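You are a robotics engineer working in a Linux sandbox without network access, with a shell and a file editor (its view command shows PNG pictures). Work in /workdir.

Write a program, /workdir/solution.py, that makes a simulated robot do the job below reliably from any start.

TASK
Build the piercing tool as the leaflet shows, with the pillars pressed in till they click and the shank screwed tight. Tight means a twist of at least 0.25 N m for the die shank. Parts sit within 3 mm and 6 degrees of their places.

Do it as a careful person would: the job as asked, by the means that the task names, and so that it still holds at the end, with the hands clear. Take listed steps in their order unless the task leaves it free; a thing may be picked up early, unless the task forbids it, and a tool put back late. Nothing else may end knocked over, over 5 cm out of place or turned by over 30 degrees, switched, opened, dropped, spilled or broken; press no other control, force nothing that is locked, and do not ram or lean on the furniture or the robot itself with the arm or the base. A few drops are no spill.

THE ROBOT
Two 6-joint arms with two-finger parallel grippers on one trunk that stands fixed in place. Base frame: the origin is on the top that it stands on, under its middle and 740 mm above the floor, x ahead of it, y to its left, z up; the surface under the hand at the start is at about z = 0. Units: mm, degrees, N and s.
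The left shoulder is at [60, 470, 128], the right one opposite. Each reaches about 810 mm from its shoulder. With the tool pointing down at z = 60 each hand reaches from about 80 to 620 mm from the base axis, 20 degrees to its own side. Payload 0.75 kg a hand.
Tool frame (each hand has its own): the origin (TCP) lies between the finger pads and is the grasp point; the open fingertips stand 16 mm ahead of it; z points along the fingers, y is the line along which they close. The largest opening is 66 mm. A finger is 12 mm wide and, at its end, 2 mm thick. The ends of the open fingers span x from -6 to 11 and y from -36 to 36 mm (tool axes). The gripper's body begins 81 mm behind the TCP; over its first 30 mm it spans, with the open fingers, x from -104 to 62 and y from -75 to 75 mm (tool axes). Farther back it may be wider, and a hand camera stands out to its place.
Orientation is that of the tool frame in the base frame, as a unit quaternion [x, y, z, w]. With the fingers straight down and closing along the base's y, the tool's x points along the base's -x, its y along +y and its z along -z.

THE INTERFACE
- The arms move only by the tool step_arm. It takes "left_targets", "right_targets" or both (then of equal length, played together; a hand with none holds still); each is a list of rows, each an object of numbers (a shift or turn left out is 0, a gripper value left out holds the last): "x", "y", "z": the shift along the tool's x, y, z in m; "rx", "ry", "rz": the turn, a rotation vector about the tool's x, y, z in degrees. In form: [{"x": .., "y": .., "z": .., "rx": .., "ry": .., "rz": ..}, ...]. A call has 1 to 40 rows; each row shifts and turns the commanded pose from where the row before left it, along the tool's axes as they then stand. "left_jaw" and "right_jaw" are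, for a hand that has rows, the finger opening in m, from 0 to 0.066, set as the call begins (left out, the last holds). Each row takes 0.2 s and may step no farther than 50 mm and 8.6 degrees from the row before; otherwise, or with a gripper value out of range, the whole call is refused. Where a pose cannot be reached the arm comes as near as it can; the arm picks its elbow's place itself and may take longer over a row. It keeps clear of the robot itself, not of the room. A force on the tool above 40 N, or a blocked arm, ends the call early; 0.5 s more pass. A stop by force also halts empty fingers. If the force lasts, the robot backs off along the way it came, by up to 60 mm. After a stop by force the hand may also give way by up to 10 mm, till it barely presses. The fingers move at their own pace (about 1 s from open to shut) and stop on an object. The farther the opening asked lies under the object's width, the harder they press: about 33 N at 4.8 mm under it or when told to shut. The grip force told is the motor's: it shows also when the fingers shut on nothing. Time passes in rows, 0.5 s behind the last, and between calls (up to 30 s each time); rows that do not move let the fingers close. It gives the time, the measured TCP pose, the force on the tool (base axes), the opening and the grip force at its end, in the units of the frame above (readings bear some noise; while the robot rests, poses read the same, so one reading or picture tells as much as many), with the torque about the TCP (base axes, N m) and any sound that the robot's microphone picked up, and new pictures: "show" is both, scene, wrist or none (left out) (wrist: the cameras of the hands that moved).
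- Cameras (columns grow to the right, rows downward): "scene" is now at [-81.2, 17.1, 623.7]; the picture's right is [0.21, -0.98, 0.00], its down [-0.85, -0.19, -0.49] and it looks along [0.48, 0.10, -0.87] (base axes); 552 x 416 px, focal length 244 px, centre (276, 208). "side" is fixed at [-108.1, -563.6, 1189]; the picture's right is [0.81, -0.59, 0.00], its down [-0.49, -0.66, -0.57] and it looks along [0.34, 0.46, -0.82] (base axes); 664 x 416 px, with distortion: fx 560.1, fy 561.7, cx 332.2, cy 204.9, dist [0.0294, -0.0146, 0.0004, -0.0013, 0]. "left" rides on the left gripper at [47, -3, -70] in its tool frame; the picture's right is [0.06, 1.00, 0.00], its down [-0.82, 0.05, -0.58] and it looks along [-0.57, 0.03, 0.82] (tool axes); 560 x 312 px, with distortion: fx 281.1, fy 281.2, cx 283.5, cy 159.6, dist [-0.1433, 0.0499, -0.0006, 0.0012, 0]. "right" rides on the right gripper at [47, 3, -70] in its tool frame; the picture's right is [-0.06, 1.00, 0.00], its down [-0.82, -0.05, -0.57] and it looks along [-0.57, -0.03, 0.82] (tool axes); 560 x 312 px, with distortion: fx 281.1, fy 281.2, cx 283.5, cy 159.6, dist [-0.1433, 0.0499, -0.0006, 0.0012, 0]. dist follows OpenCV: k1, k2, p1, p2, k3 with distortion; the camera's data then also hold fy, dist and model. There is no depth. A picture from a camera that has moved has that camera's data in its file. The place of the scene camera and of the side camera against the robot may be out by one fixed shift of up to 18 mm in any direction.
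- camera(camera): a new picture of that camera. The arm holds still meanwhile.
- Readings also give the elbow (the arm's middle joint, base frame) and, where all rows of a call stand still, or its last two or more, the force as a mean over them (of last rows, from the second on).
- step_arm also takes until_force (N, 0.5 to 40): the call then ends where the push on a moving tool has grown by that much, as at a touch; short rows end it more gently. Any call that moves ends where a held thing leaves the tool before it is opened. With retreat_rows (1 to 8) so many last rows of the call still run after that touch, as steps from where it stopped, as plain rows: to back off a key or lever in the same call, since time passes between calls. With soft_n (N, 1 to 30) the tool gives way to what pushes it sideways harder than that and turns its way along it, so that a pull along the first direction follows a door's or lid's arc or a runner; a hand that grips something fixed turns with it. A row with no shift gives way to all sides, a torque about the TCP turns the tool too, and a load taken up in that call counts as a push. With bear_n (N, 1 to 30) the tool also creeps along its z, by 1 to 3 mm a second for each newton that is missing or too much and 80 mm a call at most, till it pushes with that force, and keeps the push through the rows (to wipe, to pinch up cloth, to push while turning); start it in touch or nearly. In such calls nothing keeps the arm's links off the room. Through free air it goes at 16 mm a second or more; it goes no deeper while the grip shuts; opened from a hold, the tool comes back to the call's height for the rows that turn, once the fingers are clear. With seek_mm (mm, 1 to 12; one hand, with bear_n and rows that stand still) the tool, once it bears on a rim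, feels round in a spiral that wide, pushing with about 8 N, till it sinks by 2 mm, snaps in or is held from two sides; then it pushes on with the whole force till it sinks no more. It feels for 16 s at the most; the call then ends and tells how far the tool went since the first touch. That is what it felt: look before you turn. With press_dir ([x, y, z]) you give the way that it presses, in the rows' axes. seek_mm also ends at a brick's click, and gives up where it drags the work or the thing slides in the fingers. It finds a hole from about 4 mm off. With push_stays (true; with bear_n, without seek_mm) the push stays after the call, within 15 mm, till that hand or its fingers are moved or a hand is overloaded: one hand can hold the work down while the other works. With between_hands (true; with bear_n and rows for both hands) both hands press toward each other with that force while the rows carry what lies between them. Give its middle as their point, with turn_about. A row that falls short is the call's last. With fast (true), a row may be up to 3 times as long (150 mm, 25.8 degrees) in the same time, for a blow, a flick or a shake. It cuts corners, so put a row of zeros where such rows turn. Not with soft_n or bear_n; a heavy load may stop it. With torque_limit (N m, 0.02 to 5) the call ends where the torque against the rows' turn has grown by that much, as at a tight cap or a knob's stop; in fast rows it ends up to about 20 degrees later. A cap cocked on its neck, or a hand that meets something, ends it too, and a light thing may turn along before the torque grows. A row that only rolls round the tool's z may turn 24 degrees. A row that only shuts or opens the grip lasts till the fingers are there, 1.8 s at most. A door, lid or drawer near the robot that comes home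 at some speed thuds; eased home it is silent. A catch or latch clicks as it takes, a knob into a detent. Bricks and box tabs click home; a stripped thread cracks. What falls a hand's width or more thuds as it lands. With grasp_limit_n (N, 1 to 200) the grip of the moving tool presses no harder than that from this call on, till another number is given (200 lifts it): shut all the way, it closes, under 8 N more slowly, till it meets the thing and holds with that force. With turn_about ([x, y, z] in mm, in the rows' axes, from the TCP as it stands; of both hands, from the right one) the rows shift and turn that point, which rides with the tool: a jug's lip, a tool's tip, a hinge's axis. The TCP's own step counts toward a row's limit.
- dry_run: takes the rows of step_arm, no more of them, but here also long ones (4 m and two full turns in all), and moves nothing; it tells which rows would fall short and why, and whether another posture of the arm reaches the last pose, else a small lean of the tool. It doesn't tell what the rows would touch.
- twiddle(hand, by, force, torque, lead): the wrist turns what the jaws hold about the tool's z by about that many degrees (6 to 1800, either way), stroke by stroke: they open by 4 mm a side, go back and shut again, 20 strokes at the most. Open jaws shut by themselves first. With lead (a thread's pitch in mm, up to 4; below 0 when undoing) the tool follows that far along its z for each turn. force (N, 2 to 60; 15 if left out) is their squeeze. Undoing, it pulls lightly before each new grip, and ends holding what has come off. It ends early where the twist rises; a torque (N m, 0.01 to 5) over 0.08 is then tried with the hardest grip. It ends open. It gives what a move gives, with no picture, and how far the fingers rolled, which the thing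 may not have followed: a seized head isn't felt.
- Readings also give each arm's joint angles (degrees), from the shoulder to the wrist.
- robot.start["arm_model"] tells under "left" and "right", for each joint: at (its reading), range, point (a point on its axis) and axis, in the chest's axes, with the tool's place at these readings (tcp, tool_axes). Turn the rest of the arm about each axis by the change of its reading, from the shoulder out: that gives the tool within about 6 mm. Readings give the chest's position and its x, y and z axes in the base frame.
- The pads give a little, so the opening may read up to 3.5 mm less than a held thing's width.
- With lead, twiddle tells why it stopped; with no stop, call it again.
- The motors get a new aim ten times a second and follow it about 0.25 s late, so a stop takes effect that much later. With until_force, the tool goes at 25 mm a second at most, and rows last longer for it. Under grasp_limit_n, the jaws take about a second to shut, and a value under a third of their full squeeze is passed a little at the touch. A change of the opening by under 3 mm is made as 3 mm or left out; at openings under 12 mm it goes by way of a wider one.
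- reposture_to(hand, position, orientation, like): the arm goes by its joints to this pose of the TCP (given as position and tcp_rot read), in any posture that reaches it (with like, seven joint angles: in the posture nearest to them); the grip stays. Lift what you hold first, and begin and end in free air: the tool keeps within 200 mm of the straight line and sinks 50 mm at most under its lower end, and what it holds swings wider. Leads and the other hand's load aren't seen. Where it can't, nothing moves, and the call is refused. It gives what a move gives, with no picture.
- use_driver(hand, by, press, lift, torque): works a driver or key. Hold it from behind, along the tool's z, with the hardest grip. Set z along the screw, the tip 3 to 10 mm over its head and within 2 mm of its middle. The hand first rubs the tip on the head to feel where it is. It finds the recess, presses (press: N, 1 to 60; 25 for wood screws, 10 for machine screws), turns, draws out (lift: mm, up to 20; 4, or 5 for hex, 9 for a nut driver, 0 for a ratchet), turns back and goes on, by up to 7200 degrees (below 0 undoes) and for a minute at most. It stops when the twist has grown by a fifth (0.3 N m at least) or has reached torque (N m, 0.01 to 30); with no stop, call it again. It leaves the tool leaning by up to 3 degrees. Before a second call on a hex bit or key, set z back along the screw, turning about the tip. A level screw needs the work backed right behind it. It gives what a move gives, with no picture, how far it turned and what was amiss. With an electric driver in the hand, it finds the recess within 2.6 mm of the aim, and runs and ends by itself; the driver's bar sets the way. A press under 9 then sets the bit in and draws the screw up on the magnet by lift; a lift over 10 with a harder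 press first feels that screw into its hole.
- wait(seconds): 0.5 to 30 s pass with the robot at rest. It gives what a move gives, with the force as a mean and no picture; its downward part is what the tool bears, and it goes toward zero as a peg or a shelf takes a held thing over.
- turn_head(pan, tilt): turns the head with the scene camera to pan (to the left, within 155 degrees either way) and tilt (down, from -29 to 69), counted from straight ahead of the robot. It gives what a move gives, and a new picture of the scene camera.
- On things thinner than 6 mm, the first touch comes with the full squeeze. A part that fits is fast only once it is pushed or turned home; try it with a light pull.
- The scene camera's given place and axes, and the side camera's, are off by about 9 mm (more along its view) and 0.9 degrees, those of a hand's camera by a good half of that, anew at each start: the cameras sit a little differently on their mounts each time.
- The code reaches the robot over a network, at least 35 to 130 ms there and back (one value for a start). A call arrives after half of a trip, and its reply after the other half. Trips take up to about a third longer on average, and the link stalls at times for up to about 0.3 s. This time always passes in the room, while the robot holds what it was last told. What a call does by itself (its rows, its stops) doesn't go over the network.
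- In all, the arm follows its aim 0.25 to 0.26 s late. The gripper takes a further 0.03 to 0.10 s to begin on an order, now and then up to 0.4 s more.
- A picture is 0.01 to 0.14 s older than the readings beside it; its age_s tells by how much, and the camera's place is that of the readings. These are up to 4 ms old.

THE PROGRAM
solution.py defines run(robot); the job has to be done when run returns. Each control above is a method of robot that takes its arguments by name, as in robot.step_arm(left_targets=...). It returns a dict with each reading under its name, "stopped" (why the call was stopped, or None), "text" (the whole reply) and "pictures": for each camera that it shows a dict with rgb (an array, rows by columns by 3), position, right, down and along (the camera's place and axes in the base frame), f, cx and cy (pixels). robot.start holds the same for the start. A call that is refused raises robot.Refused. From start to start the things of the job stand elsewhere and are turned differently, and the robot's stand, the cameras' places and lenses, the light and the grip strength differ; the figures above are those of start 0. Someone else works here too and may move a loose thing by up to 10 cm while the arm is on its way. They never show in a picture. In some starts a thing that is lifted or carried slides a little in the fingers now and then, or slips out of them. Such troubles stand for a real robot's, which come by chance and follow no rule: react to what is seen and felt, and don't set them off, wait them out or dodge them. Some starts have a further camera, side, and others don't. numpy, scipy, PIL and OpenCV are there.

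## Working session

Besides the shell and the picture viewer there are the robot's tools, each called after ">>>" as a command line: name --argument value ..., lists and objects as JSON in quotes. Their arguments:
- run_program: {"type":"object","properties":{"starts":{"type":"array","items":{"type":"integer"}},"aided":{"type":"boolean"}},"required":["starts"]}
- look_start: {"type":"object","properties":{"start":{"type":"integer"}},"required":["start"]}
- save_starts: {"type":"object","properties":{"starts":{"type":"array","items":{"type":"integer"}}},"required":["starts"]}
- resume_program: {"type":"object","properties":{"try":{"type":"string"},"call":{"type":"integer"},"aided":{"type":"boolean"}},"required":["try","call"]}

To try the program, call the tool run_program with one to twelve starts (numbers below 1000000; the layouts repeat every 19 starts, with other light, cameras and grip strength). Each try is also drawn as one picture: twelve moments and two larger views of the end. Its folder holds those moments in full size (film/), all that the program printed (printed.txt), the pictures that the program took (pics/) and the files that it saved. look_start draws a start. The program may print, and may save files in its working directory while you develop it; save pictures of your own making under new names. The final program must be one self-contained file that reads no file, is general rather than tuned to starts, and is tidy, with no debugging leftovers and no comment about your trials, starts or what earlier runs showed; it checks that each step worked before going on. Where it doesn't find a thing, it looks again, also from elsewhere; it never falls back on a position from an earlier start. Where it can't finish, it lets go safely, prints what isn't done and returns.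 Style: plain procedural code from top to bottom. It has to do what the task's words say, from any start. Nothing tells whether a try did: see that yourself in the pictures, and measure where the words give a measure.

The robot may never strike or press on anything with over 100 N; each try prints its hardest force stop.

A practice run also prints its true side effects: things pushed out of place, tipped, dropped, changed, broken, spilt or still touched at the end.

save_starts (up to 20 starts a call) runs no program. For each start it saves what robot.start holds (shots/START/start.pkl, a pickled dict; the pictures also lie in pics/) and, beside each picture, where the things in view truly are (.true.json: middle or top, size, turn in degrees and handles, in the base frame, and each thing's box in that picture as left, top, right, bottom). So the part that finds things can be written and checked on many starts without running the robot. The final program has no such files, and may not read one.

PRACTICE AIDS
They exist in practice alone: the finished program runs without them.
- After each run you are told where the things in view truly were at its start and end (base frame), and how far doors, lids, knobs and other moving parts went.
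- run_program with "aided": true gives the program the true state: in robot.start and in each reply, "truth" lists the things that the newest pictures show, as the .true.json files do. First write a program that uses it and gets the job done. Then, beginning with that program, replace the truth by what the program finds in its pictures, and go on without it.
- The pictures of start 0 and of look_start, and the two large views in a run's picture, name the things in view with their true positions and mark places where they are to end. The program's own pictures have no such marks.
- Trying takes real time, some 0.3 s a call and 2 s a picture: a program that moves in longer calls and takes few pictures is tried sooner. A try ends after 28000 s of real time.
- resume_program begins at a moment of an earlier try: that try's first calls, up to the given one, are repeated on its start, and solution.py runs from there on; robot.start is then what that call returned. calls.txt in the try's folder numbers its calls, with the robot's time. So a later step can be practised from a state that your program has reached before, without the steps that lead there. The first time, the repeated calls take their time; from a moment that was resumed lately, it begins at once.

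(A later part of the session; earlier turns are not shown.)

```bash
cd /workdir && ls && cat dev/ed.py && cat dev/build.sh && wc -l src/*.py && diff -r src src_bak3 && echo same; head -30 dev/e1.py
```

```text
__pycache__
dev
pics
runs
shots
solution.py
src
src_bak1
src_bak2
src_bak3
start0
v
def sub(f, a, b, n=1):
    s = open('/workdir/src/' + f).read(); assert s.count(a) >= 1, (f, a); open('/workdir/src/' + f, 'w').write(s.replace(a, b) if n == 0 else s.replace(a, b, n))
def cut(f, a, b, new):
    """replace from the start of a up to (not including) b; b None = end"""
    s = open('/workdir/src/' + f).read(); i = s.index(a); j = len(s) if b is None else s.index(b, i + 1)
    open('/workdir/src/' + f, 'w').write(s[:i] + new + s[j:])
#!/bin/bash
# usage: build.sh files...   (names in src without .py)
cd /workdir/src; for f in "$@"; do cat $f.py; done > /workdir/solution.py; python -m py_compile /workdir/solution.py
   394 src/a_base.py
   327 src/b_see.py
   201 src/c_move.py
   260 src/d_find.py
   203 src/d_plan.py
   395 src/e_hands.py
   245 src/f_job.py
    17 src/t1.py
    20 src/t2.py
    15 src/t3.py
     2 src/t4.py
    34 src/t5.py
   107 src/z_dbg.py
  2220 total
same
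exec(open('/workdir/dev/ed.py').read())
A,B,C,P,F,H,J=('/workdir/src/%s.py'%n for n in 'a_base b_see c_move d_plan d_find e_hands f_job'.split())
sub(A,"world.arms, world.parts, world.sounds, world.room = [], [], [], None","world.arms, world.parts, world.sounds, world.room, world.mishaps = [], [], [], None, 0")
# ---- plan
sub(P,"""TILTS = (0, 8, 16, 24, 32)
""","""TILTS, ODD_TILTS = (0, 8, 16, 24, 32), (40, 48)
HEAVY = 1.13   # kg m on the shoulder, which stalls at not much more
""")
sub(P,'''def strain(arm, poses, opening, rise, back, things):
    """How awkward each hand pose is, with room to rise and to back off; inf if it cannot be."""''','''def strain(arm, poses, load, opening, rise, back, things):
    """How awkward each hand pose is, with room to rise and to back off; inf if it cannot be."""''')
sub(P,"""                      + np.square(angles[0, :, 5] / 130)""","""                      + np.square(np.maximum(0, weights(angles[0], load)[:, 1] - HEAVY) / 0.05)
                      + np.square(angles[0, :, 5] / 130)""")
cut(P,"def strains(","def ways_to_take",'''def strains(part, pose, yaws, tips, opening, rise, back):
    """For each arm and tilt, the strain of each yaw of a grip on the part at a pose.

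    After a mishap odder grips come into question too, and chance has a say among them all.
    """
    things, tilts = obstacles(part), TILTS + ODD_TILTS * (world.mishaps > 0)
    return {(arm, tilt): world.mishaps * world.random.random()
            + strain(arm, pose @ grip_pose(tips, tilt, yaws), part.kind.mass, opening, rise, back, things)
            for arm in world.arms for tilt in tilts}


''')
cut(P,"def ways_to_fit(","        options = []",'''def out_of_sight(part, arm, pose, grips):
    """For each grip, whether something else hides the part's foot from the hand's camera."""
    eyes = (pose @ grips @ arm.camera)[:, :3, 3]
    return np.any([hidden_by(shape, carry(inverse(place), eyes), (inverse(place) @ pose)[:3, 3], 3)
                   for shape, place in obstacles(part)], 0)
```

```bash
cd /workdir && sed -i "s#'/workdir/src/%s.py'%n#'%s.py'%n#; s#'/workdir/src/z_dbg.py'#'z_dbg.py'#" dev/e1.py && python dev/e1.py && dev/build.sh a_base b_see c_move d_plan d_find e_hands f_job z_dbg t1; grep -n "binds\|carry_out" src/*.py; cat src/a_base.py
```

```text
src/a_base.py:110:    Where the part binds, it is freed by a twist by `swing` or by a push at either `end`.
src/c_move.py:70:    `shake` swings the wrist's aim round by so many degrees, which frees a part that binds.
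src/e_hands.py:183:# Ever greater efforts on a part that binds: the push, and whether to twist or rock it too.
src/e_hands.py:261:    """Sets a part that binds on its guide, and lets it sink as far as it goes easily."""
"""Builds the piercing tool with two soft, loosely calibrated arms.

Every hand picture is matched against edge models of the parts. One Kalman
filter turns these matches into the parts' poses and the arms' own errors.
Lengths are in mm and angles in degrees; poses are 4 x 4 matrices.
"""
import cv2
import numpy as np
from scipy import ndimage
from scipy.spatial.transform import Rotation

X, Y, Z = 0, 1, 2
BOTH = (1, -1)


class Record:
    """A plain bundle of named values."""

    def __init__(self, **values):
        self.__dict__.update(values)


class Trouble(Exception):
    """A step did not work out."""


world = Record()


# ---------------------------------------------------------------- poses

def shift(x=0.0, y=0.0, z=0.0):
    pose = np.zeros(np.broadcast(x, y, z).shape + (4, 4)) + np.eye(4)
    pose[..., X, 3], pose[..., Y, 3], pose[..., Z, 3] = x, y, z
    return pose


def about(axis, degrees):
    angle = np.radians(degrees)
    i, j = (axis + 1) % 3, (axis + 2) % 3
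    pose = np.zeros(np.shape(angle) + (4, 4)) + np.eye(4)
    pose[..., i, i] = pose[..., j, j] = np.cos(angle)
    pose[..., j, i], pose[..., i, j] = np.sin(angle), -np.sin(angle)
    return pose


def twist(step):
    """The pose for a shift followed by a rotation vector."""
    pose = shift(*step[:3])
    pose[:3, :3] = cv2.Rodrigues(np.radians(np.array(step[3:], float)))[0]
    return pose


def between(a, b):
    """The twist, in the axes of pose a, that leads to pose b."""
    pose = inverse(a) @ b
    return np.r_[pose[:3, 3], Rotation.from_matrix(pose[:3, :3]).as_rotvec(degrees=True)]


def inverse(pose):
    return np.linalg.inv(pose)


def carry(pose, points):
    return np.asarray(points) @ np.swapaxes(pose[..., :3, :3], -1, -2) + pose[..., None, :3, 3]


def adjoint(pose):
    """Restates a small twist of a frame in the axes in which `pose` gives it."""
    turn, place = pose[:3, :3], pose[:3, 3]
    lever = np.radians(np.cross(place, turn.T).T)
    return np.block([[turn, lever], [np.zeros((3, 3)), turn]])


def upright(pose):
    return shift(*pose[:3, 3]) @ about(Z, heading(pose))


def length(vectors):
    return np.linalg.norm(vectors, axis=-1)


def heading(pose):
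    return np.degrees(np.arctan2(pose[..., Y, X], pose[..., X, X]))


def lean(pose):
    return np.degrees(np.arccos(np.clip(pose[..., Z, Z], -1, 1)))


# ---------------------------------------------------------------- the parts

def slab(half_x, half_y, low, high, corner=0.0):
    return Record(round=False, half=np.array([half_x, half_y]),
                  low=low, high=high, corner=corner)


def rod(radius, low, high, top_bevel=0.0, foot_bevel=0.0):
    return Record(round=True, radius=radius, low=low, high=high,
                  top_bevel=top_bevel, foot_bevel=foot_bevel)


def pair(x, y, radius, z):
    return [(side * x, side * y, radius, z) for side in BOTH]


def kind(solids, holes, hue, width=0.0, tips=0.0, mass=0.0, swing=0, end=(0, 0)):
    """The fingers grip `width` and end `tips` above the foot.

    Where the part binds, it is freed by a twist by `swing` or by a push at either `end`.
    From above it shows as a patch of size `patch` (a radius or two half sides) round `middle`.
    """
    shape = Record(solids=solids, holes=holes, hue=np.array(hue, np.float32), width=width, tips=tips,
                   mass=mass, swing=swing, end=np.array(end), frame=np.eye(4), lying=False,
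                   round=solids[0].round, height=max(solid.high for solid in solids),
                   radius=max(s.radius if s.round else length(s.half) for s in solids))
    shape.patch = np.array([0.8 * shape.radius]) if shape.round else solids[0].half
    shape.middle = np.array([0, 0, 0.6 * shape.height if shape.round else solids[0].high])
    return shape


def on_its_side(shape, neck, width, slant=0.0, rights=0.0, marks=()):
    """A round part as it lies: its head toward x, and its `neck`, where it is gripped, over the origin.

    Stood up again, it `rights` itself from a lean of so many degrees. `marks` tell its ends apart.
    """
    frame = about(Y, 90 + slant) @ shift(z=-neck)
    rims = carry(frame, [(side * solid.radius, 0, z) for solid in shape.solids for side in BOTH
                         for z in (solid.low + solid.foot_bevel, solid.high - solid.top_bevel)])
    axis = -rims[:, Z].min()
    return Record(**{**vars(shape), **dict(
        frame=shift(z=axis) @ frame, lying=True, round=False, width=width, tips=max(1.5, axis - 6),
        height=axis + rims[:, Z].max(), radius=length(rims).max(), rights=rights, holes=[*shape.holes, *marks],
        patch=np.array([shape.height, width]) / 2, middle=np.array([shape.height / 2 - neck, 0, axis]))})


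def bore(radius, height):
    return [(0, 0, radius, height), (0, 0, radius, 0)]


# Hues are log(red / green) and log(blue / green), counted from the table's.
STEEL, DULL, WOOD, BLUE = (-0.11, 0.21), (-0.09, 0.17), (0.11, -0.09), (-0.33, 0.54)
GREEN, BRONZE, GOLD = (-0.4, -0.16), (0.2, -0.44), (0.11, -0.47)

KINDS = {
    'shoe': kind([slab(92, 42, 0, 24, 8)], pair(64, 0, 9.3, 24) + pair(32, 12, 5.3, 24), STEEL),
    'rack': kind([slab(68, 42, 0, 22, 4)],
                 [(x, side * 23, radius, 22) for side in BOTH
                  for x, radius in ((0, 6.0), (48, 10.0), (-48, 4.7))], WOOD),
    'dowel': kind([rod(5, 0, 50, 1.2, 1.2)], [], DULL, 10, 29, 0.03, 45),
    'block': kind([slab(42, 25, 0, 16, 3)], pair(15, 0, 8.4, 16) + pair(32, 12, 5.5, 16),
                  STEEL, 50, 3, 0.45, end=(30, -8)),
    'button': kind([rod(8, 0, 22, 1.3, 1.3)], bore(4.3, 22), DULL, 16, 15.5, 0.03, 45),
    'bridge': kind([slab(42, 25, 8, 16.5, 3)],
                   pair(15, 0, 4.6, 16.5) + pair(32, 12, 5.4, 16.5), BLUE, 50, 3, 0.25, end=(30, -8)),
    'pillar': kind([rod(9, 0, 100, 2.9, 1.5)], [], DULL, 18, 42, 0.2, 15),
    'spring': kind([rod(15.2, 0, 40)], bore(9.5, 40), GREEN, 30, 16, 0.04, 15),
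    'bush': kind([rod(16, 0, 4.2), rod(12.3, 4.2, 23, 1.2)], bore(9.4, 23), BRONZE, 25, 7, 0.05, 15),
    'plate': kind([slab(83, 25, 0, 12, 5), rod(5, 12, 34, 1)],
                  pair(64, 0, 13.1, 12) + pair(15, 0, 4.45, 12), STEEL, 50, 2, 0.5, end=(38, 0)),
    'punch': kind([rod(3.9, 0, 30), rod(6.4, 30, 38)], [], GOLD, 13, 31, 0.02, 15),
    'shank': kind([rod(22.5, 0, 8), rod(13, 8, 42, 2)], [], STEEL, 45, 1.5, 0.2),
}
FALLEN = {
    'dowel': on_its_side(KINDS['dowel'], 32, 10),
    'button': on_its_side(KINDS['button'], 14, 16, rights=8),
    'pillar': on_its_side(KINDS['pillar'], 54, 18, marks=2 * [(0, 0, 9, 19.5)]),
    'spring': on_its_side(KINDS['spring'], 24, 30, rights=10),
    'bush': on_its_side(KINDS['bush'], 15, 25, slant=11.5, rights=22),
    'punch': on_its_side(KINDS['punch'], 34, 13, slant=-4.8),
    'shank': on_its_side(KINDS['shank'], 27, 26, slant=17.5, rights=30),
}
PARTS = (['shoe', 'rack', 'plate', 'block', 'bridge', 'shank']
         + 2 * ['spring'] + 2 * ['bush'] + 2 * ['button'] + 2 * ['punch'] + 2 * ['pillar'] + 2 * ['dowel'])


# ---------------------------------------------------------------- the arms

UPPER_ARM, FOREARM, HAND = 305.85, 300.0, 199.7
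GRIP_POINT = np.array([3.5, 0, 11])
LOWEST = np.array([-170, -85, 15, -100, 15, -168])
HIGHEST = np.array([170, 78, 150, 100, 120, 168])
STIFFNESS = np.array([43, 265, 227, 10.4, 37, 10.4])   # N m per radian

# An arm's errors: joint zeros, mounting, tool, a part that varies from place
# to place, sag under its own weight, and the lengths of its two long links.
ZERO, BASE, TOOL, LOCAL, FLEX, LINK = (slice(*ends) for ends in (
    (0, 6), (6, 12), (12, 18), (18, 24), (24, 27), (27, 29)))
ARM_DOUBT = np.array([1.2, 1.2, 1.2, 3, 1.5, 1.5] + [4] * 3 + [0.5] * 3 + [0.8] * 3 + [0.3] * 3
                     + [0.6] * 3 + [0.15, 0.15, 0.4] + [0.6, 2, 2] + [2, 2])


def forward(angles, links=(0, 0)):
    """The hand's pose from the shoulder. Elbow angles count from straight."""
    waist, shoulder, elbow, roll, pitch, spin = np.moveaxis(angles, -1, 0)
    return (about(Z, waist) @ about(Y, shoulder) @ shift(z=UPPER_ARM + links[0])
            @ about(Y, elbow) @ shift(z=FOREARM + links[1])
            @ about(Z, roll) @ about(Y, pitch) @ about(Z, spin) @ shift(z=HAND))


def backward(pose, links=(0, 0)):
    """Joint angles for a pose from the shoulder; too far off, the elbow is straight."""
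    upper, fore = UPPER_ARM + links[0], FOREARM + links[1]
    x, y, z = np.moveaxis(pose[..., :3, 3] - HAND * pose[..., :3, Z], -1, 0)
    elbow = np.arccos(np.clip((x * x + y * y + z * z - upper ** 2 - fore ** 2)
                              / (2 * upper * fore), -1, 1))
    shoulder = (np.arctan2(np.hypot(x, y), z)
                - np.arctan2(fore * np.sin(elbow), upper + fore * np.cos(elbow)))
    waist = np.arctan2(y, x)
    wrist = about(Y, -np.degrees(shoulder + elbow)) @ about(Z, -np.degrees(waist)) @ pose
    return np.degrees(np.stack([waist, shoulder, elbow,
                                np.arctan2(wrist[..., Y, Z], wrist[..., X, Z]),
                                np.arccos(np.clip(wrist[..., Z, Z], -1, 1)),
                                np.arctan2(wrist[..., Z, Y], -wrist[..., Z, X])], -1))


def weights(angles, load=0.0):
    """The weight of the arm and its load as a moment on each joint, in kg m."""
    _, shoulder, elbow, roll, pitch, _ = np.radians(np.moveaxis(angles, -1, 0))
    fore = shoulder + elbow
    hand = (0.072 + 0.21 * load) * (np.sin(fore) * np.cos(pitch)
                                    + np.cos(fore) * np.sin(pitch) * np.cos(roll))
    on_elbow = (0.375 + 0.3 * load) * np.sin(fore) + hand
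    on_shoulder = (0.667 + 0.306 * load) * np.sin(shoulder) + on_elbow
    none = 0 * hand
    return np.stack([none, on_shoulder, on_elbow, none, hand, none], -1)


def sag(errors, angles, load):
    flex = np.zeros(6)
    flex[[1, 2, 4]] = errors[FLEX]
    return errors[ZERO] + flex * weights(angles, load)


def hand_pose(arm, angles=None, errors=None):
    """Where the hand truly is at these readings of the motors."""
    angles = arm.angles if angles is None else angles
    errors = arm.errors if errors is None else errors
    true = angles
    for _ in range(3):
        true = angles + sag(errors, true, arm.load)
    return (arm.shoulder @ twist(errors[BASE]) @ forward(true, errors[LINK])
            @ twist(errors[TOOL] + errors[LOCAL]))


def angles_for(arm, poses):
    """The readings of the motors at which the hand truly has these poses."""
    errors = arm.errors
    true = backward(inverse(arm.shoulder @ twist(errors[BASE])) @ poses
                    @ inverse(twist(errors[TOOL] + errors[LOCAL])), errors[LINK])
    return true - sag(errors, true, arm.load)


def within_reach(angles, spare=0.0):
    return ((angles > LOWEST + spare) & (angles < HIGHEST - spare)).all(-1)


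# ---------------------------------------------------------------- the filter

def set_up(robot):
    world.robot = robot
    world.random = np.random.default_rng(0)
    world.arms, world.parts, world.sounds, world.room, world.mishaps = [], [], [], None, 0
    world.failures = (Trouble, robot.Refused)
    size = len(ARM_DOUBT)
    for number, name in enumerate(('left', 'right')):
        world.arms.append(Record(
            name=name, side=BOTH[number], shoulder=shift(60, 470 * BOTH[number], 128),
            slot=np.arange(size) + number * size, errors=np.zeros(size), last_look=None,
            table_hue=None, held=None, width=0.0, load=0.0, play=np.zeros((6, 2)),
            play_doubt=np.tile(np.diag([0.06, 0.01]), (6, 1, 1))))
    for number, name in enumerate(PARTS):
        world.parts.append(Record(
            name=name, kind=KINDS[name], slot=np.arange(6) + 2 * size + 6 * number,
            pose=None, on=None, place=None, fit=None, misses=0, last_seen=None))
    world.shoe, world.rack = world.parts[:2]
    world.doubt = np.diag(np.r_[ARM_DOUBT, ARM_DOUBT, np.ones(6 * len(PARTS))] ** 2)
    for name, x in (('dowel', 0), ('pillar', 48)):
        for part, side in zip(named(name), BOTH):
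            put(part, world.rack, shift(x, side * 23, 6), [0.6, 0.6, 0.2, 1, 1, 0.1])
    take_in(robot.start)
    for arm in world.arms:
        reading = arm.shoulder @ forward(arm.angles)
        arm.camera = inverse(reading) @ camera_pose(robot.start['pictures'][arm.name])


def take_in(reply):
    world.reply = reply
    world.sounds += reply.get('heard', '').replace(',', ' ').split()
    for arm in world.arms:
        pose = shift(*reply[arm.name + '_position'])
        pose[:3, :3] = Rotation.from_quat(reply[arm.name + '_tcp_rot']).as_matrix()
        arm.angles = backward(inverse(arm.shoulder) @ pose)
        arm.opening = reply[arm.name + '_grip_width']
        arm.force = np.array(reply.get(arm.name + '_mean force', reply[arm.name + '_wrist_force']))
        arm.torque = np.array(reply[arm.name + '_moment'])


def pose_of(thing):
    """The pose of a part or a hand in the base frame; None stands for the table."""
    if thing is None:
        return np.eye(4)
    return hand_pose(thing) if thing in world.arms else pose_of(thing.on) @ thing.pose


def slope_of(thing):
    """How the filter's state moves a part or a hand, as a twist in its own axes."""
    slope = np.zeros((6, len(world.doubt)))
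    if thing in world.arms:
        pose = hand_pose(thing)
        for index, step in zip(thing.slot, 0.01 * np.eye(len(thing.slot))):
            slope[:, index] = between(pose, hand_pose(thing, errors=thing.errors + step)) / 0.01
    elif thing is not None:
        slope = adjoint(inverse(thing.pose)) @ slope_of(thing.on)
        slope[:, thing.slot] += np.eye(6)
    return slope


def is_known(thing):
    return thing not in world.parts or thing.pose is not None and is_known(thing.on)


def placed_parts():
    return [part for part in world.parts if is_known(part)]


def named(name):
    return [part for part in world.parts if part.name == name]


def on_tool(thing):
    return thing is world.shoe or thing in world.parts and on_tool(thing.on)


def put(part, on, pose, doubt):
    """Forgets what was known of a part and gives it a new pose on its carrier."""
    part.on, part.pose, part.misses = on, pose, 0
    world.doubt[part.slot] = world.doubt[:, part.slot] = 0
    loosen(part, doubt)


def loosen(part, doubt):
    world.doubt[part.slot, part.slot] += np.square(doubt)


def lay(part, pose, doubt):
    """Notes that a part rests on the table."""
    turn = 0.1 if part.kind.round else 3 * doubt if part.kind.lying else doubt
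    put(part, None, shift(*pose[:2, 3]) @ about(Z, heading(pose)), [doubt, doubt, 0.05, 0.03, 0.03, turn])


def slip_spread(part, pivot, slide):
    """The covariance of a held part that turns between the pads and slides down along them."""
    turns = (adjoint(inverse(part.pose) @ shift(*GRIP_POINT))
             * [slide / 4, 0.05, slide / 4, pivot / 6, pivot, pivot / 6])
    return turns @ turns.T + np.diag([0, 0, slide ** 2, 0, 0, 0])


def may_have_slipped(part, pivot, slide):
    world.doubt[np.ix_(part.slot, part.slot)] += slip_spread(part, pivot, slide)


def hand_over(part, carrier):
    """From now on the part moves with another carrier; it stays where it is."""
    pose = inverse(pose_of(carrier)) @ pose_of(part)
    change = np.eye(len(world.doubt))
    change[part.slot] = slope_of(part) - adjoint(inverse(pose)) @ slope_of(carrier)
    world.doubt = change @ world.doubt @ change.T
    part.on, part.pose = carrier, pose


def learn(slope, before, found, after):
    """Takes in that a twist with covariance `before` was `found` with covariance `after`."""
    gain = np.linalg.solve(before, slope @ world.doubt).T
    step = gain @ found
    world.doubt -= gain @ (before - after) @ gain.T
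    world.doubt = (world.doubt + world.doubt.T) / 2
    for arm in world.arms:
        arm.errors = arm.errors + step[arm.slot]
    for part in placed_parts():
        part.pose = part.pose @ twist(step[part.slot])


def forget_local_error(arm):
    """An arm's local error fades with the way that it has gone."""
    if arm.last_look is not None:
        way = length((arm.angles - arm.last_look) / [25, 25, 40, 50, 50, 90])
        keep, slot = np.exp(-way), arm.slot[LOCAL]
        arm.errors[LOCAL] *= keep
        world.doubt[slot] *= keep
        world.doubt[:, slot] *= keep
        world.doubt[slot, slot] += (1 - keep ** 2) * ARM_DOUBT[LOCAL] ** 2
    arm.last_look = arm.angles
```

```bash
cd /workdir && cat src/b_see.py
```

```text
# ---------------------------------------------------------------- edges in pictures

def camera_pose(picture):
    pose = shift(*picture['position'])
    axes = np.array([picture['right'], picture['down'], picture['along']]).T
    pose[:3, :3] = Rotation.from_matrix(axes).as_matrix()
    return pose


def make_view(picture):
    image = cv2.GaussianBlur(picture['rgb'].astype(np.float32), (0, 0), 0.6) + 12
    return Record(image=image, free=np.ones(image.shape[:2], np.uint8), ridges=None,
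                  focus=np.array([picture['f'], picture.get('fy', picture['f'])]),
                  centre=np.array([picture['cx'], picture['cy']]),
                  lens=np.array(picture.get('dist', np.zeros(5))))


def project(view, points):
    """Pixels of points that are given in the camera's axes."""
    depth = np.maximum(points[..., Z], 5)
    x, y = points[..., X] / depth, points[..., Y] / depth
    k1, k2, p1, p2, _ = view.lens
    r = np.minimum(x * x + y * y, 3)
    bend = 1 + r * (k1 + k2 * r)
    return np.stack([x * bend + 2 * p1 * x * y + p2 * (r + 2 * x * x),
                     y * bend + 2 * p2 * x * y + p1 * (r + 2 * y * y)], -1) * view.focus + view.centre


def sample(image, pixels):
    pixels = pixels.astype(np.float32)
    return cv2.remap(image, pixels[..., 0], pixels[..., 1], cv2.INTER_LINEAR,
                     borderMode=cv2.BORDER_REPLICATE)


def in_sight(view, pixels):
    size = np.array(view.free.shape[::-1])
    at = np.clip(pixels, 0, size - 1).round().astype(int)
    return ((pixels > 3) & (pixels < size - 4)).all(-1) & (view.free[at[..., 1], at[..., 0]] > 0)


def ring(x, y, radius, z, count=24):
    """Points of an edge, each with its direction."""
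    angle = (np.arange(count) + 0.5) * 2 * np.pi / count
    cos, sin, none = np.cos(angle), np.sin(angle), np.zeros(count)
    return np.c_[x + radius * cos, y + radius * sin, z + none, -sin, cos, none]


def line(a, b):
    a, way = np.array(a, float), np.subtract(b, a)
    count = int(np.clip(2 * np.sqrt(length(way)), 4, 22))
    steps = (np.arange(count)[:, None] + 0.5) / count
    return np.c_[a + steps * way, np.tile(way / length(way), (count, 1))]


def edges_of(shape, eye):
    """The edges of a part, and its outline as seen from `eye`."""
    eye = carry(inverse(shape.frame), [eye])[0]
    edges = [ring(*hole) for hole in shape.holes]
    for solid in shape.solids:
        if solid.round:
            top, foot = solid.high - solid.top_bevel, solid.low + solid.foot_bevel
            edges += [ring(0, 0, solid.radius, top), ring(0, 0, solid.radius, foot)]
            if solid.top_bevel:
                edges.append(ring(0, 0, solid.radius - solid.top_bevel, solid.high))
            spread = np.arccos(min(1, solid.radius / length(eye[:2])))
            for side in BOTH:
                angle = np.arctan2(eye[Y], eye[X]) + side * spread
                x, y = solid.radius * np.cos(angle), solid.radius * np.sin(angle)
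                edges.append(line((x, y, foot), (x, y, top)))
        else:
            (x, y), corner = solid.half, solid.corner
            for z in (solid.low, solid.high):
                for side in BOTH:
                    edges += [line((corner - x, side * y, z), (x - corner, side * y, z)),
                              line((side * x, corner - y, z), (side * x, y - corner, z))]
    edges = np.vstack(edges)
    return np.c_[carry(shape.frame, edges[:, :3]), edges[:, 3:] @ shape.frame[:3, :3].T]


def hidden_by(shape, points, eye, grow):
    """Whether the part lies between the eye and each point (both in its axes)."""
    rays = (eye - points) @ shape.frame[:3, :3]
    points = (points - shape.frame[:3, 3]) @ shape.frame[:3, :3]
    rays[abs(rays) < 1e-9] = 1e-9
    hidden = np.zeros(len(points), bool)
    for solid in shape.solids:
        if solid.round:
            bounds = [(Z, solid.low + 0.8 * solid.foot_bevel, solid.high - 0.8 * solid.top_bevel)]
        else:
            bounds = [(Z, solid.low, solid.high)] + [(a, -solid.half[a], solid.half[a]) for a in (X, Y)]
        enter, leave = 0.0, 1.0
        for axis, low, high in bounds:
            ends = (np.array([[low - grow], [high + grow]]) - points[:, axis]) / rays[:, axis]
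            enter, leave = np.maximum(enter, ends.min(0)), np.minimum(leave, ends.max(0))
        hit = enter < leave
        if solid.round:
            at, way = points[:, :2], rays[:, :2]
            nearest = np.clip(-(at * way).sum(1) / (way * way).sum(1), enter, leave)
            hit &= length(at + nearest[:, None] * way) < solid.radius + grow
        hidden |= hit
    return hidden


def visible_edges(view, shape, pose, others):
    """Edge points that the camera sees. Poses are in the camera's axes."""
    eye = inverse(pose)[:3, 3]
    edges = edges_of(shape, eye)
    edges = edges[~hidden_by(shape, edges[:, :3], eye, -0.25)]
    points = carry(pose, edges[:, :3])
    seen = (points[:, Z] > 20) & in_sight(view, project(view, points))
    for other, other_pose in others:
        if seen.any():
            into = inverse(other_pose)
            seen[seen] = ~hidden_by(other, carry(into, points[seen]), into[:3, 3], -0.1)
    return edges[seen]


def in_picture(view, edges, pose):
    """Pixels and normals of edge points, and how a twist of the pose moves them."""
    points = edges[:, :3]
    nudges = ([points, points + 0.01 * edges[:, 3:]] + [points + 0.01 * axis for axis in np.eye(3)]
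              + [points + np.radians(0.01) * np.cross(axis, points) for axis in np.eye(3)])
    pixels = project(view, carry(pose, np.array(nudges)))
    moves = (pixels[1:] - pixels[0]) / 0.01
    normals = moves[0][:, ::-1] * [1, -1] / (length(moves[0])[:, None] + 1e-9)
    return pixels[0], normals, moves[1:]


def contrast(change):
    """The strength of a change in colour; a change of hue counts more than one of light."""
    grey = change.mean(-1)
    return np.sqrt(grey ** 2 + 6 * np.square(change - grey[..., None]).mean(-1))


def nearest_edges(view, pixels, normals, blur):
    """How far along each normal the picture has an edge, and how clear it is."""
    reach = np.ceil(2.5 * blur) + 1
    steps = np.arange(-reach, reach + 0.1, 0.5)
    colours = sample(view.image, pixels[:, None] + steps[:, None] * normals[:, None])
    middle = len(steps) // 2
    light = colours[:, middle - 4:middle + 5].mean(1)[:, None]
    ridge = contrast((colours[:, 2:] - colours[:, :-2]) / light)
    before, here, after, steps = ridge[:, :-2], ridge[:, 1:-1], ridge[:, 2:], steps[2:-2]
    score = ((here >= after) & (here > before)) * np.minimum(here, 0.12)
    score = score * np.exp(-0.5 * (steps / (1.3 * blur)) ** 2)
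    best = np.arange(len(pixels)), score.argmax(1)
    bend = np.minimum(before[best] - 2 * here[best] + after[best], -1e-9)
    offsets = steps[best[1]] + 0.25 * np.clip((before[best] - after[best]) / bend, -1, 1)
    return offsets, (score[best] > 0) * np.clip((here[best] - 0.012) / 0.06, 0, 1)


def ridges_of(view):
    """Maps of edge strength, one for each of eight directions."""
    if view.ridges is None:
        light = np.log(view.image)
        across, down = (cv2.Sobel(light, cv2.CV_32F, *order) / 8 for order in ((1, 0), (0, 1)))
        maps = [contrast(across * np.float32(np.cos(a)) + down * np.float32(np.sin(a)))
                for a in np.arange(8) * np.pi / 8]
        view.ridges = np.array([cv2.GaussianBlur(np.minimum(m, 0.07) / 0.07 * view.free, (0, 0), 1.0)
                                for m in maps])
    return view.ridges


def rough_fit(view, edges, pose, doubt):
    """The best of a narrowing cloud of twists drawn from the covariance `doubt`."""
    pixels, normals, moves = in_picture(view, edges, pose)
    ridges = ridges_of(view)
    way = np.round(np.arctan2(normals[:, 1], normals[:, 0]) * 8 / np.pi).astype(int) % 8
    root = np.linalg.cholesky(doubt)
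    cloud = np.zeros((1, 6))
    for spread, count in ((1.3, 2400), (0.35, 40), (0.12, 30), (0.04, 20)):
        cloud = np.repeat(cloud, count, 0)
        cloud += spread * world.random.standard_normal(cloud.shape)
        at = pixels + np.tensordot(cloud @ root.T, moves, 1)
        at = np.clip(at, 0, np.array(view.free.shape[::-1]) - 1).round().astype(int)
        score = ridges[way, at[..., 1], at[..., 0]].mean(1) - 0.003 * np.square(cloud).sum(1)
        cloud = cloud[np.argsort(-score)[:20]]
    return root @ cloud[0]


def fine_fit(view, edges, pose, doubt, step, blurs):
    """Pulls the edges onto the picture's: the twist, its covariance and the share that fit."""
    prior = np.linalg.inv(doubt)
    for blur in blurs:
        pixels, normals, moves = in_picture(view, edges, pose @ twist(step))
        offsets, clear = nearest_edges(view, pixels, normals, blur)
        slope = (moves * normals).sum(-1).T
        change = np.zeros(6)
        for _ in range(4):
            miss = offsets - slope @ change
            weight = clear / (1 + (miss / (0.6 * blur)) ** 2) ** 2 / (0.9 * blur) ** 2
            known = slope.T @ (weight[:, None] * slope) + prior
            change = np.linalg.solve(known, slope.T @ (weight * offsets) - prior @ step)
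        step = step + change
    return step, np.linalg.inv(known), float(np.mean(clear * (abs(miss) < 0.9)))


def fit_part(view, shape, pose, doubt, others):
    """Finds a part near its expected pose in the camera's axes; None if too little shows."""
    edges = visible_edges(view, shape, pose, others)
    if len(edges) < 16:
        return None
    moves = in_picture(view, edges, pose)[2]
    spread = np.sqrt(np.einsum('inp,ij,jnp->', moves, doubt, moves) / len(edges) / 2)
    step, blurs = np.zeros(6), (2, 1.5, 1, 1)
    if spread > 1.5:
        step = rough_fit(view, edges, pose, doubt)
        step = fine_fit(view, edges, pose, doubt, step, (3, 2, 1.5) if spread > 6 else (1.5,))[0]
        edges, blurs = visible_edges(view, shape, pose @ twist(step), others), (1.5, 1, 1)
        if len(edges) < 16:
            return None
    step, after, share = fine_fit(view, edges, pose, doubt, step, blurs)
    return Record(step=step, after=after, share=share, count=len(edges), spread=spread,
                  surprise=np.sqrt(step @ np.linalg.solve(doubt, step)))


# ---------------------------------------------------------------- the hand cameras

# Corners of a finger, from its inner face: tip, far edge and outer edge.
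TIP_NEAR, TIP_FAR, TIP_OUTER = (8.4, 0, 14.8), (-1.4, 0, 14.8), (8.4, 2.3, 14.8)
FAR_EDGE, OUTER_EDGE = (-14.25, 3.55, -21.2), (14.8, 15.2, -16.2)
MISSES = 3
FIT_NOISE = np.diag(np.square([0.12, 0.12, 0.2, 0.12, 0.12, 0.06]))


def on_finger(points, side, opening):
    return (np.array(points, float) + [0, opening / 2, 0]) * [1, side, 1]


def find_fingers(arm, picture):
    """Finds the camera's true place on the hand from the fingers' dark outline."""
    view = make_view(picture)
    outline = ((TIP_NEAR, TIP_FAR), (TIP_FAR, FAR_EDGE), (OUTER_EDGE, TIP_OUTER))
    edges = np.vstack([line(*on_finger(ends, side, arm.opening)[::-side])
                       for side in BOTH for ends in outline])
    pose = inverse(arm.camera)
    normals = in_picture(view, edges, pose)[1]
    trials = np.mgrid[-12:12.1, -12:12.1, -24:24.1:1.5].reshape(3, -1).T
    pixels = project(view, carry(pose, edges[:, :3]) + trials[:, None])
    light = cv2.GaussianBlur(np.log(view.image.mean(2)), (0, 0), 2)
    rise = sample(light, pixels + 1.5 * normals) - sample(light, pixels - 1.5 * normals)
    pose = shift(*trials[np.clip(rise, -0.1, 0.5).mean(1).argmax()]) @ pose
    doubt = np.diag(np.square([5, 5, 5, 0.3, 0.3, 0.3]))
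    return inverse(pose @ twist(fine_fit(view, edges, pose, doubt, np.zeros(6), (3, 2, 1.5, 1, 1))[0]))


def hand_view(arm, picture):
    """A hand camera's view, with the fingers masked out."""
    view = make_view(picture)
    outline = [(-23, 6, -45), FAR_EDGE, TIP_FAR, TIP_NEAR, TIP_OUTER, OUTER_EDGE,
               (14.8, 45, -16.2), (14.8, 110, -16.2), (-70, 160, -45), (-70, 6, -65)]
    for side in BOTH:
        pixels = project(view, carry(inverse(arm.camera), on_finger(outline, side, arm.opening)))
        cv2.fillPoly(view.free, [pixels.round().astype(np.int32)], 0)
    view.free = cv2.erode(view.free, np.ones((5, 5), np.uint8))
    return view


def support(view, shape, pose, others):
    """The share of a part's edges that show at all, and are not better put down to the others."""
    taken = np.zeros_like(view.free)
    for other, other_pose in others:
        edges = visible_edges(view, other, other_pose, [])
        ends = project(view, carry(other_pose, edges[:, None, :3] + [[-1.5], [1.5]] * edges[:, None, 3:]))
        cv2.polylines(taken, list(ends.round().astype(np.int32)), False, 1, 3)
    pixels, normals, _ = in_picture(view, visible_edges(view, shape, pose, others), pose)
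    offsets, clear = nearest_edges(view, pixels, normals, 1)
    columns, rows = pixels.round().astype(int).T
    return np.minimum(np.minimum(4 * clear, 1) * np.exp(-0.8 * offsets ** 2), 1 - 0.6 * taken[rows, columns]).mean()


def slipped_fit(view, part, pose, doubt, others):
    """A fit of the held part that allows for a slip, if it is plainly better than the one without."""
    for slide in (3, 0.3):
        wide = fit_part(view, part.kind, pose, doubt + slip_spread(part, 7, slide), others)
        if wide is None or wide.step[Z] < 1:
            break
    if is_good(wide) and part.fit is not None and wide.share > part.fit.share:
        gain = np.subtract(*(support(view, part.kind, pose @ twist(fit.step), others) for fit in (wide, part.fit)))
        if gain > 0.03 and gain + wide.share - part.fit.share > 0.2:
            wide.slide = slide
            return wide
    return None


def match(arm, view, parts):
    """Matches those of the parts that should be in view, and notes for each how well it fits."""
    hand_slope = None
    for part in sorted(parts, key=lambda p: (p is arm.held, -p.kind.radius)):
        into = inverse(hand_pose(arm) @ arm.camera)
        pose, part.fit = into @ pose_of(part), None
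        if len(visible_edges(view, part.kind, pose, [])) < 16:
            continue
        hand_slope = slope_of(arm) if hand_slope is None else hand_slope
        others = [(other.kind, into @ pose_of(other)) for other in placed_parts() if other is not part]
        slope = slope_of(part) - adjoint(inverse(arm.camera @ pose)) @ hand_slope
        doubt = slope @ world.doubt @ slope.T + FIT_NOISE
        part.fit = fit_part(view, part.kind, pose, doubt, others)
        wide = part is arm.held and slipped_fit(view, part, pose, doubt, others)
        if wide:
            may_have_slipped(part, 7, wide.slide)
            part.fit, doubt = wide, doubt + slip_spread(part, 7, wide.slide)
        if is_good(part.fit):
            learn(slope, doubt, part.fit.step, part.fit.after)


def study(arm, view):
    forget_local_error(arm)
    match(arm, view, placed_parts())
    for part in placed_parts():
        if is_good(part.fit):
            part.misses = 0
        elif part.fit is not None and length(pose_of(part)[:3, 3] - hand_pose(arm)[:3, 3]) < 250:
            part.misses += part.fit.share < 0.3


def is_good(fit):
    return fit is not None and fit.share > 0.42 and fit.surprise < 6


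def look(arm):
    send(arm, [arm.aim], show='wrist')
    view = hand_view(arm, world.reply['pictures'][arm.name])
    study(arm, view)
    return view
```

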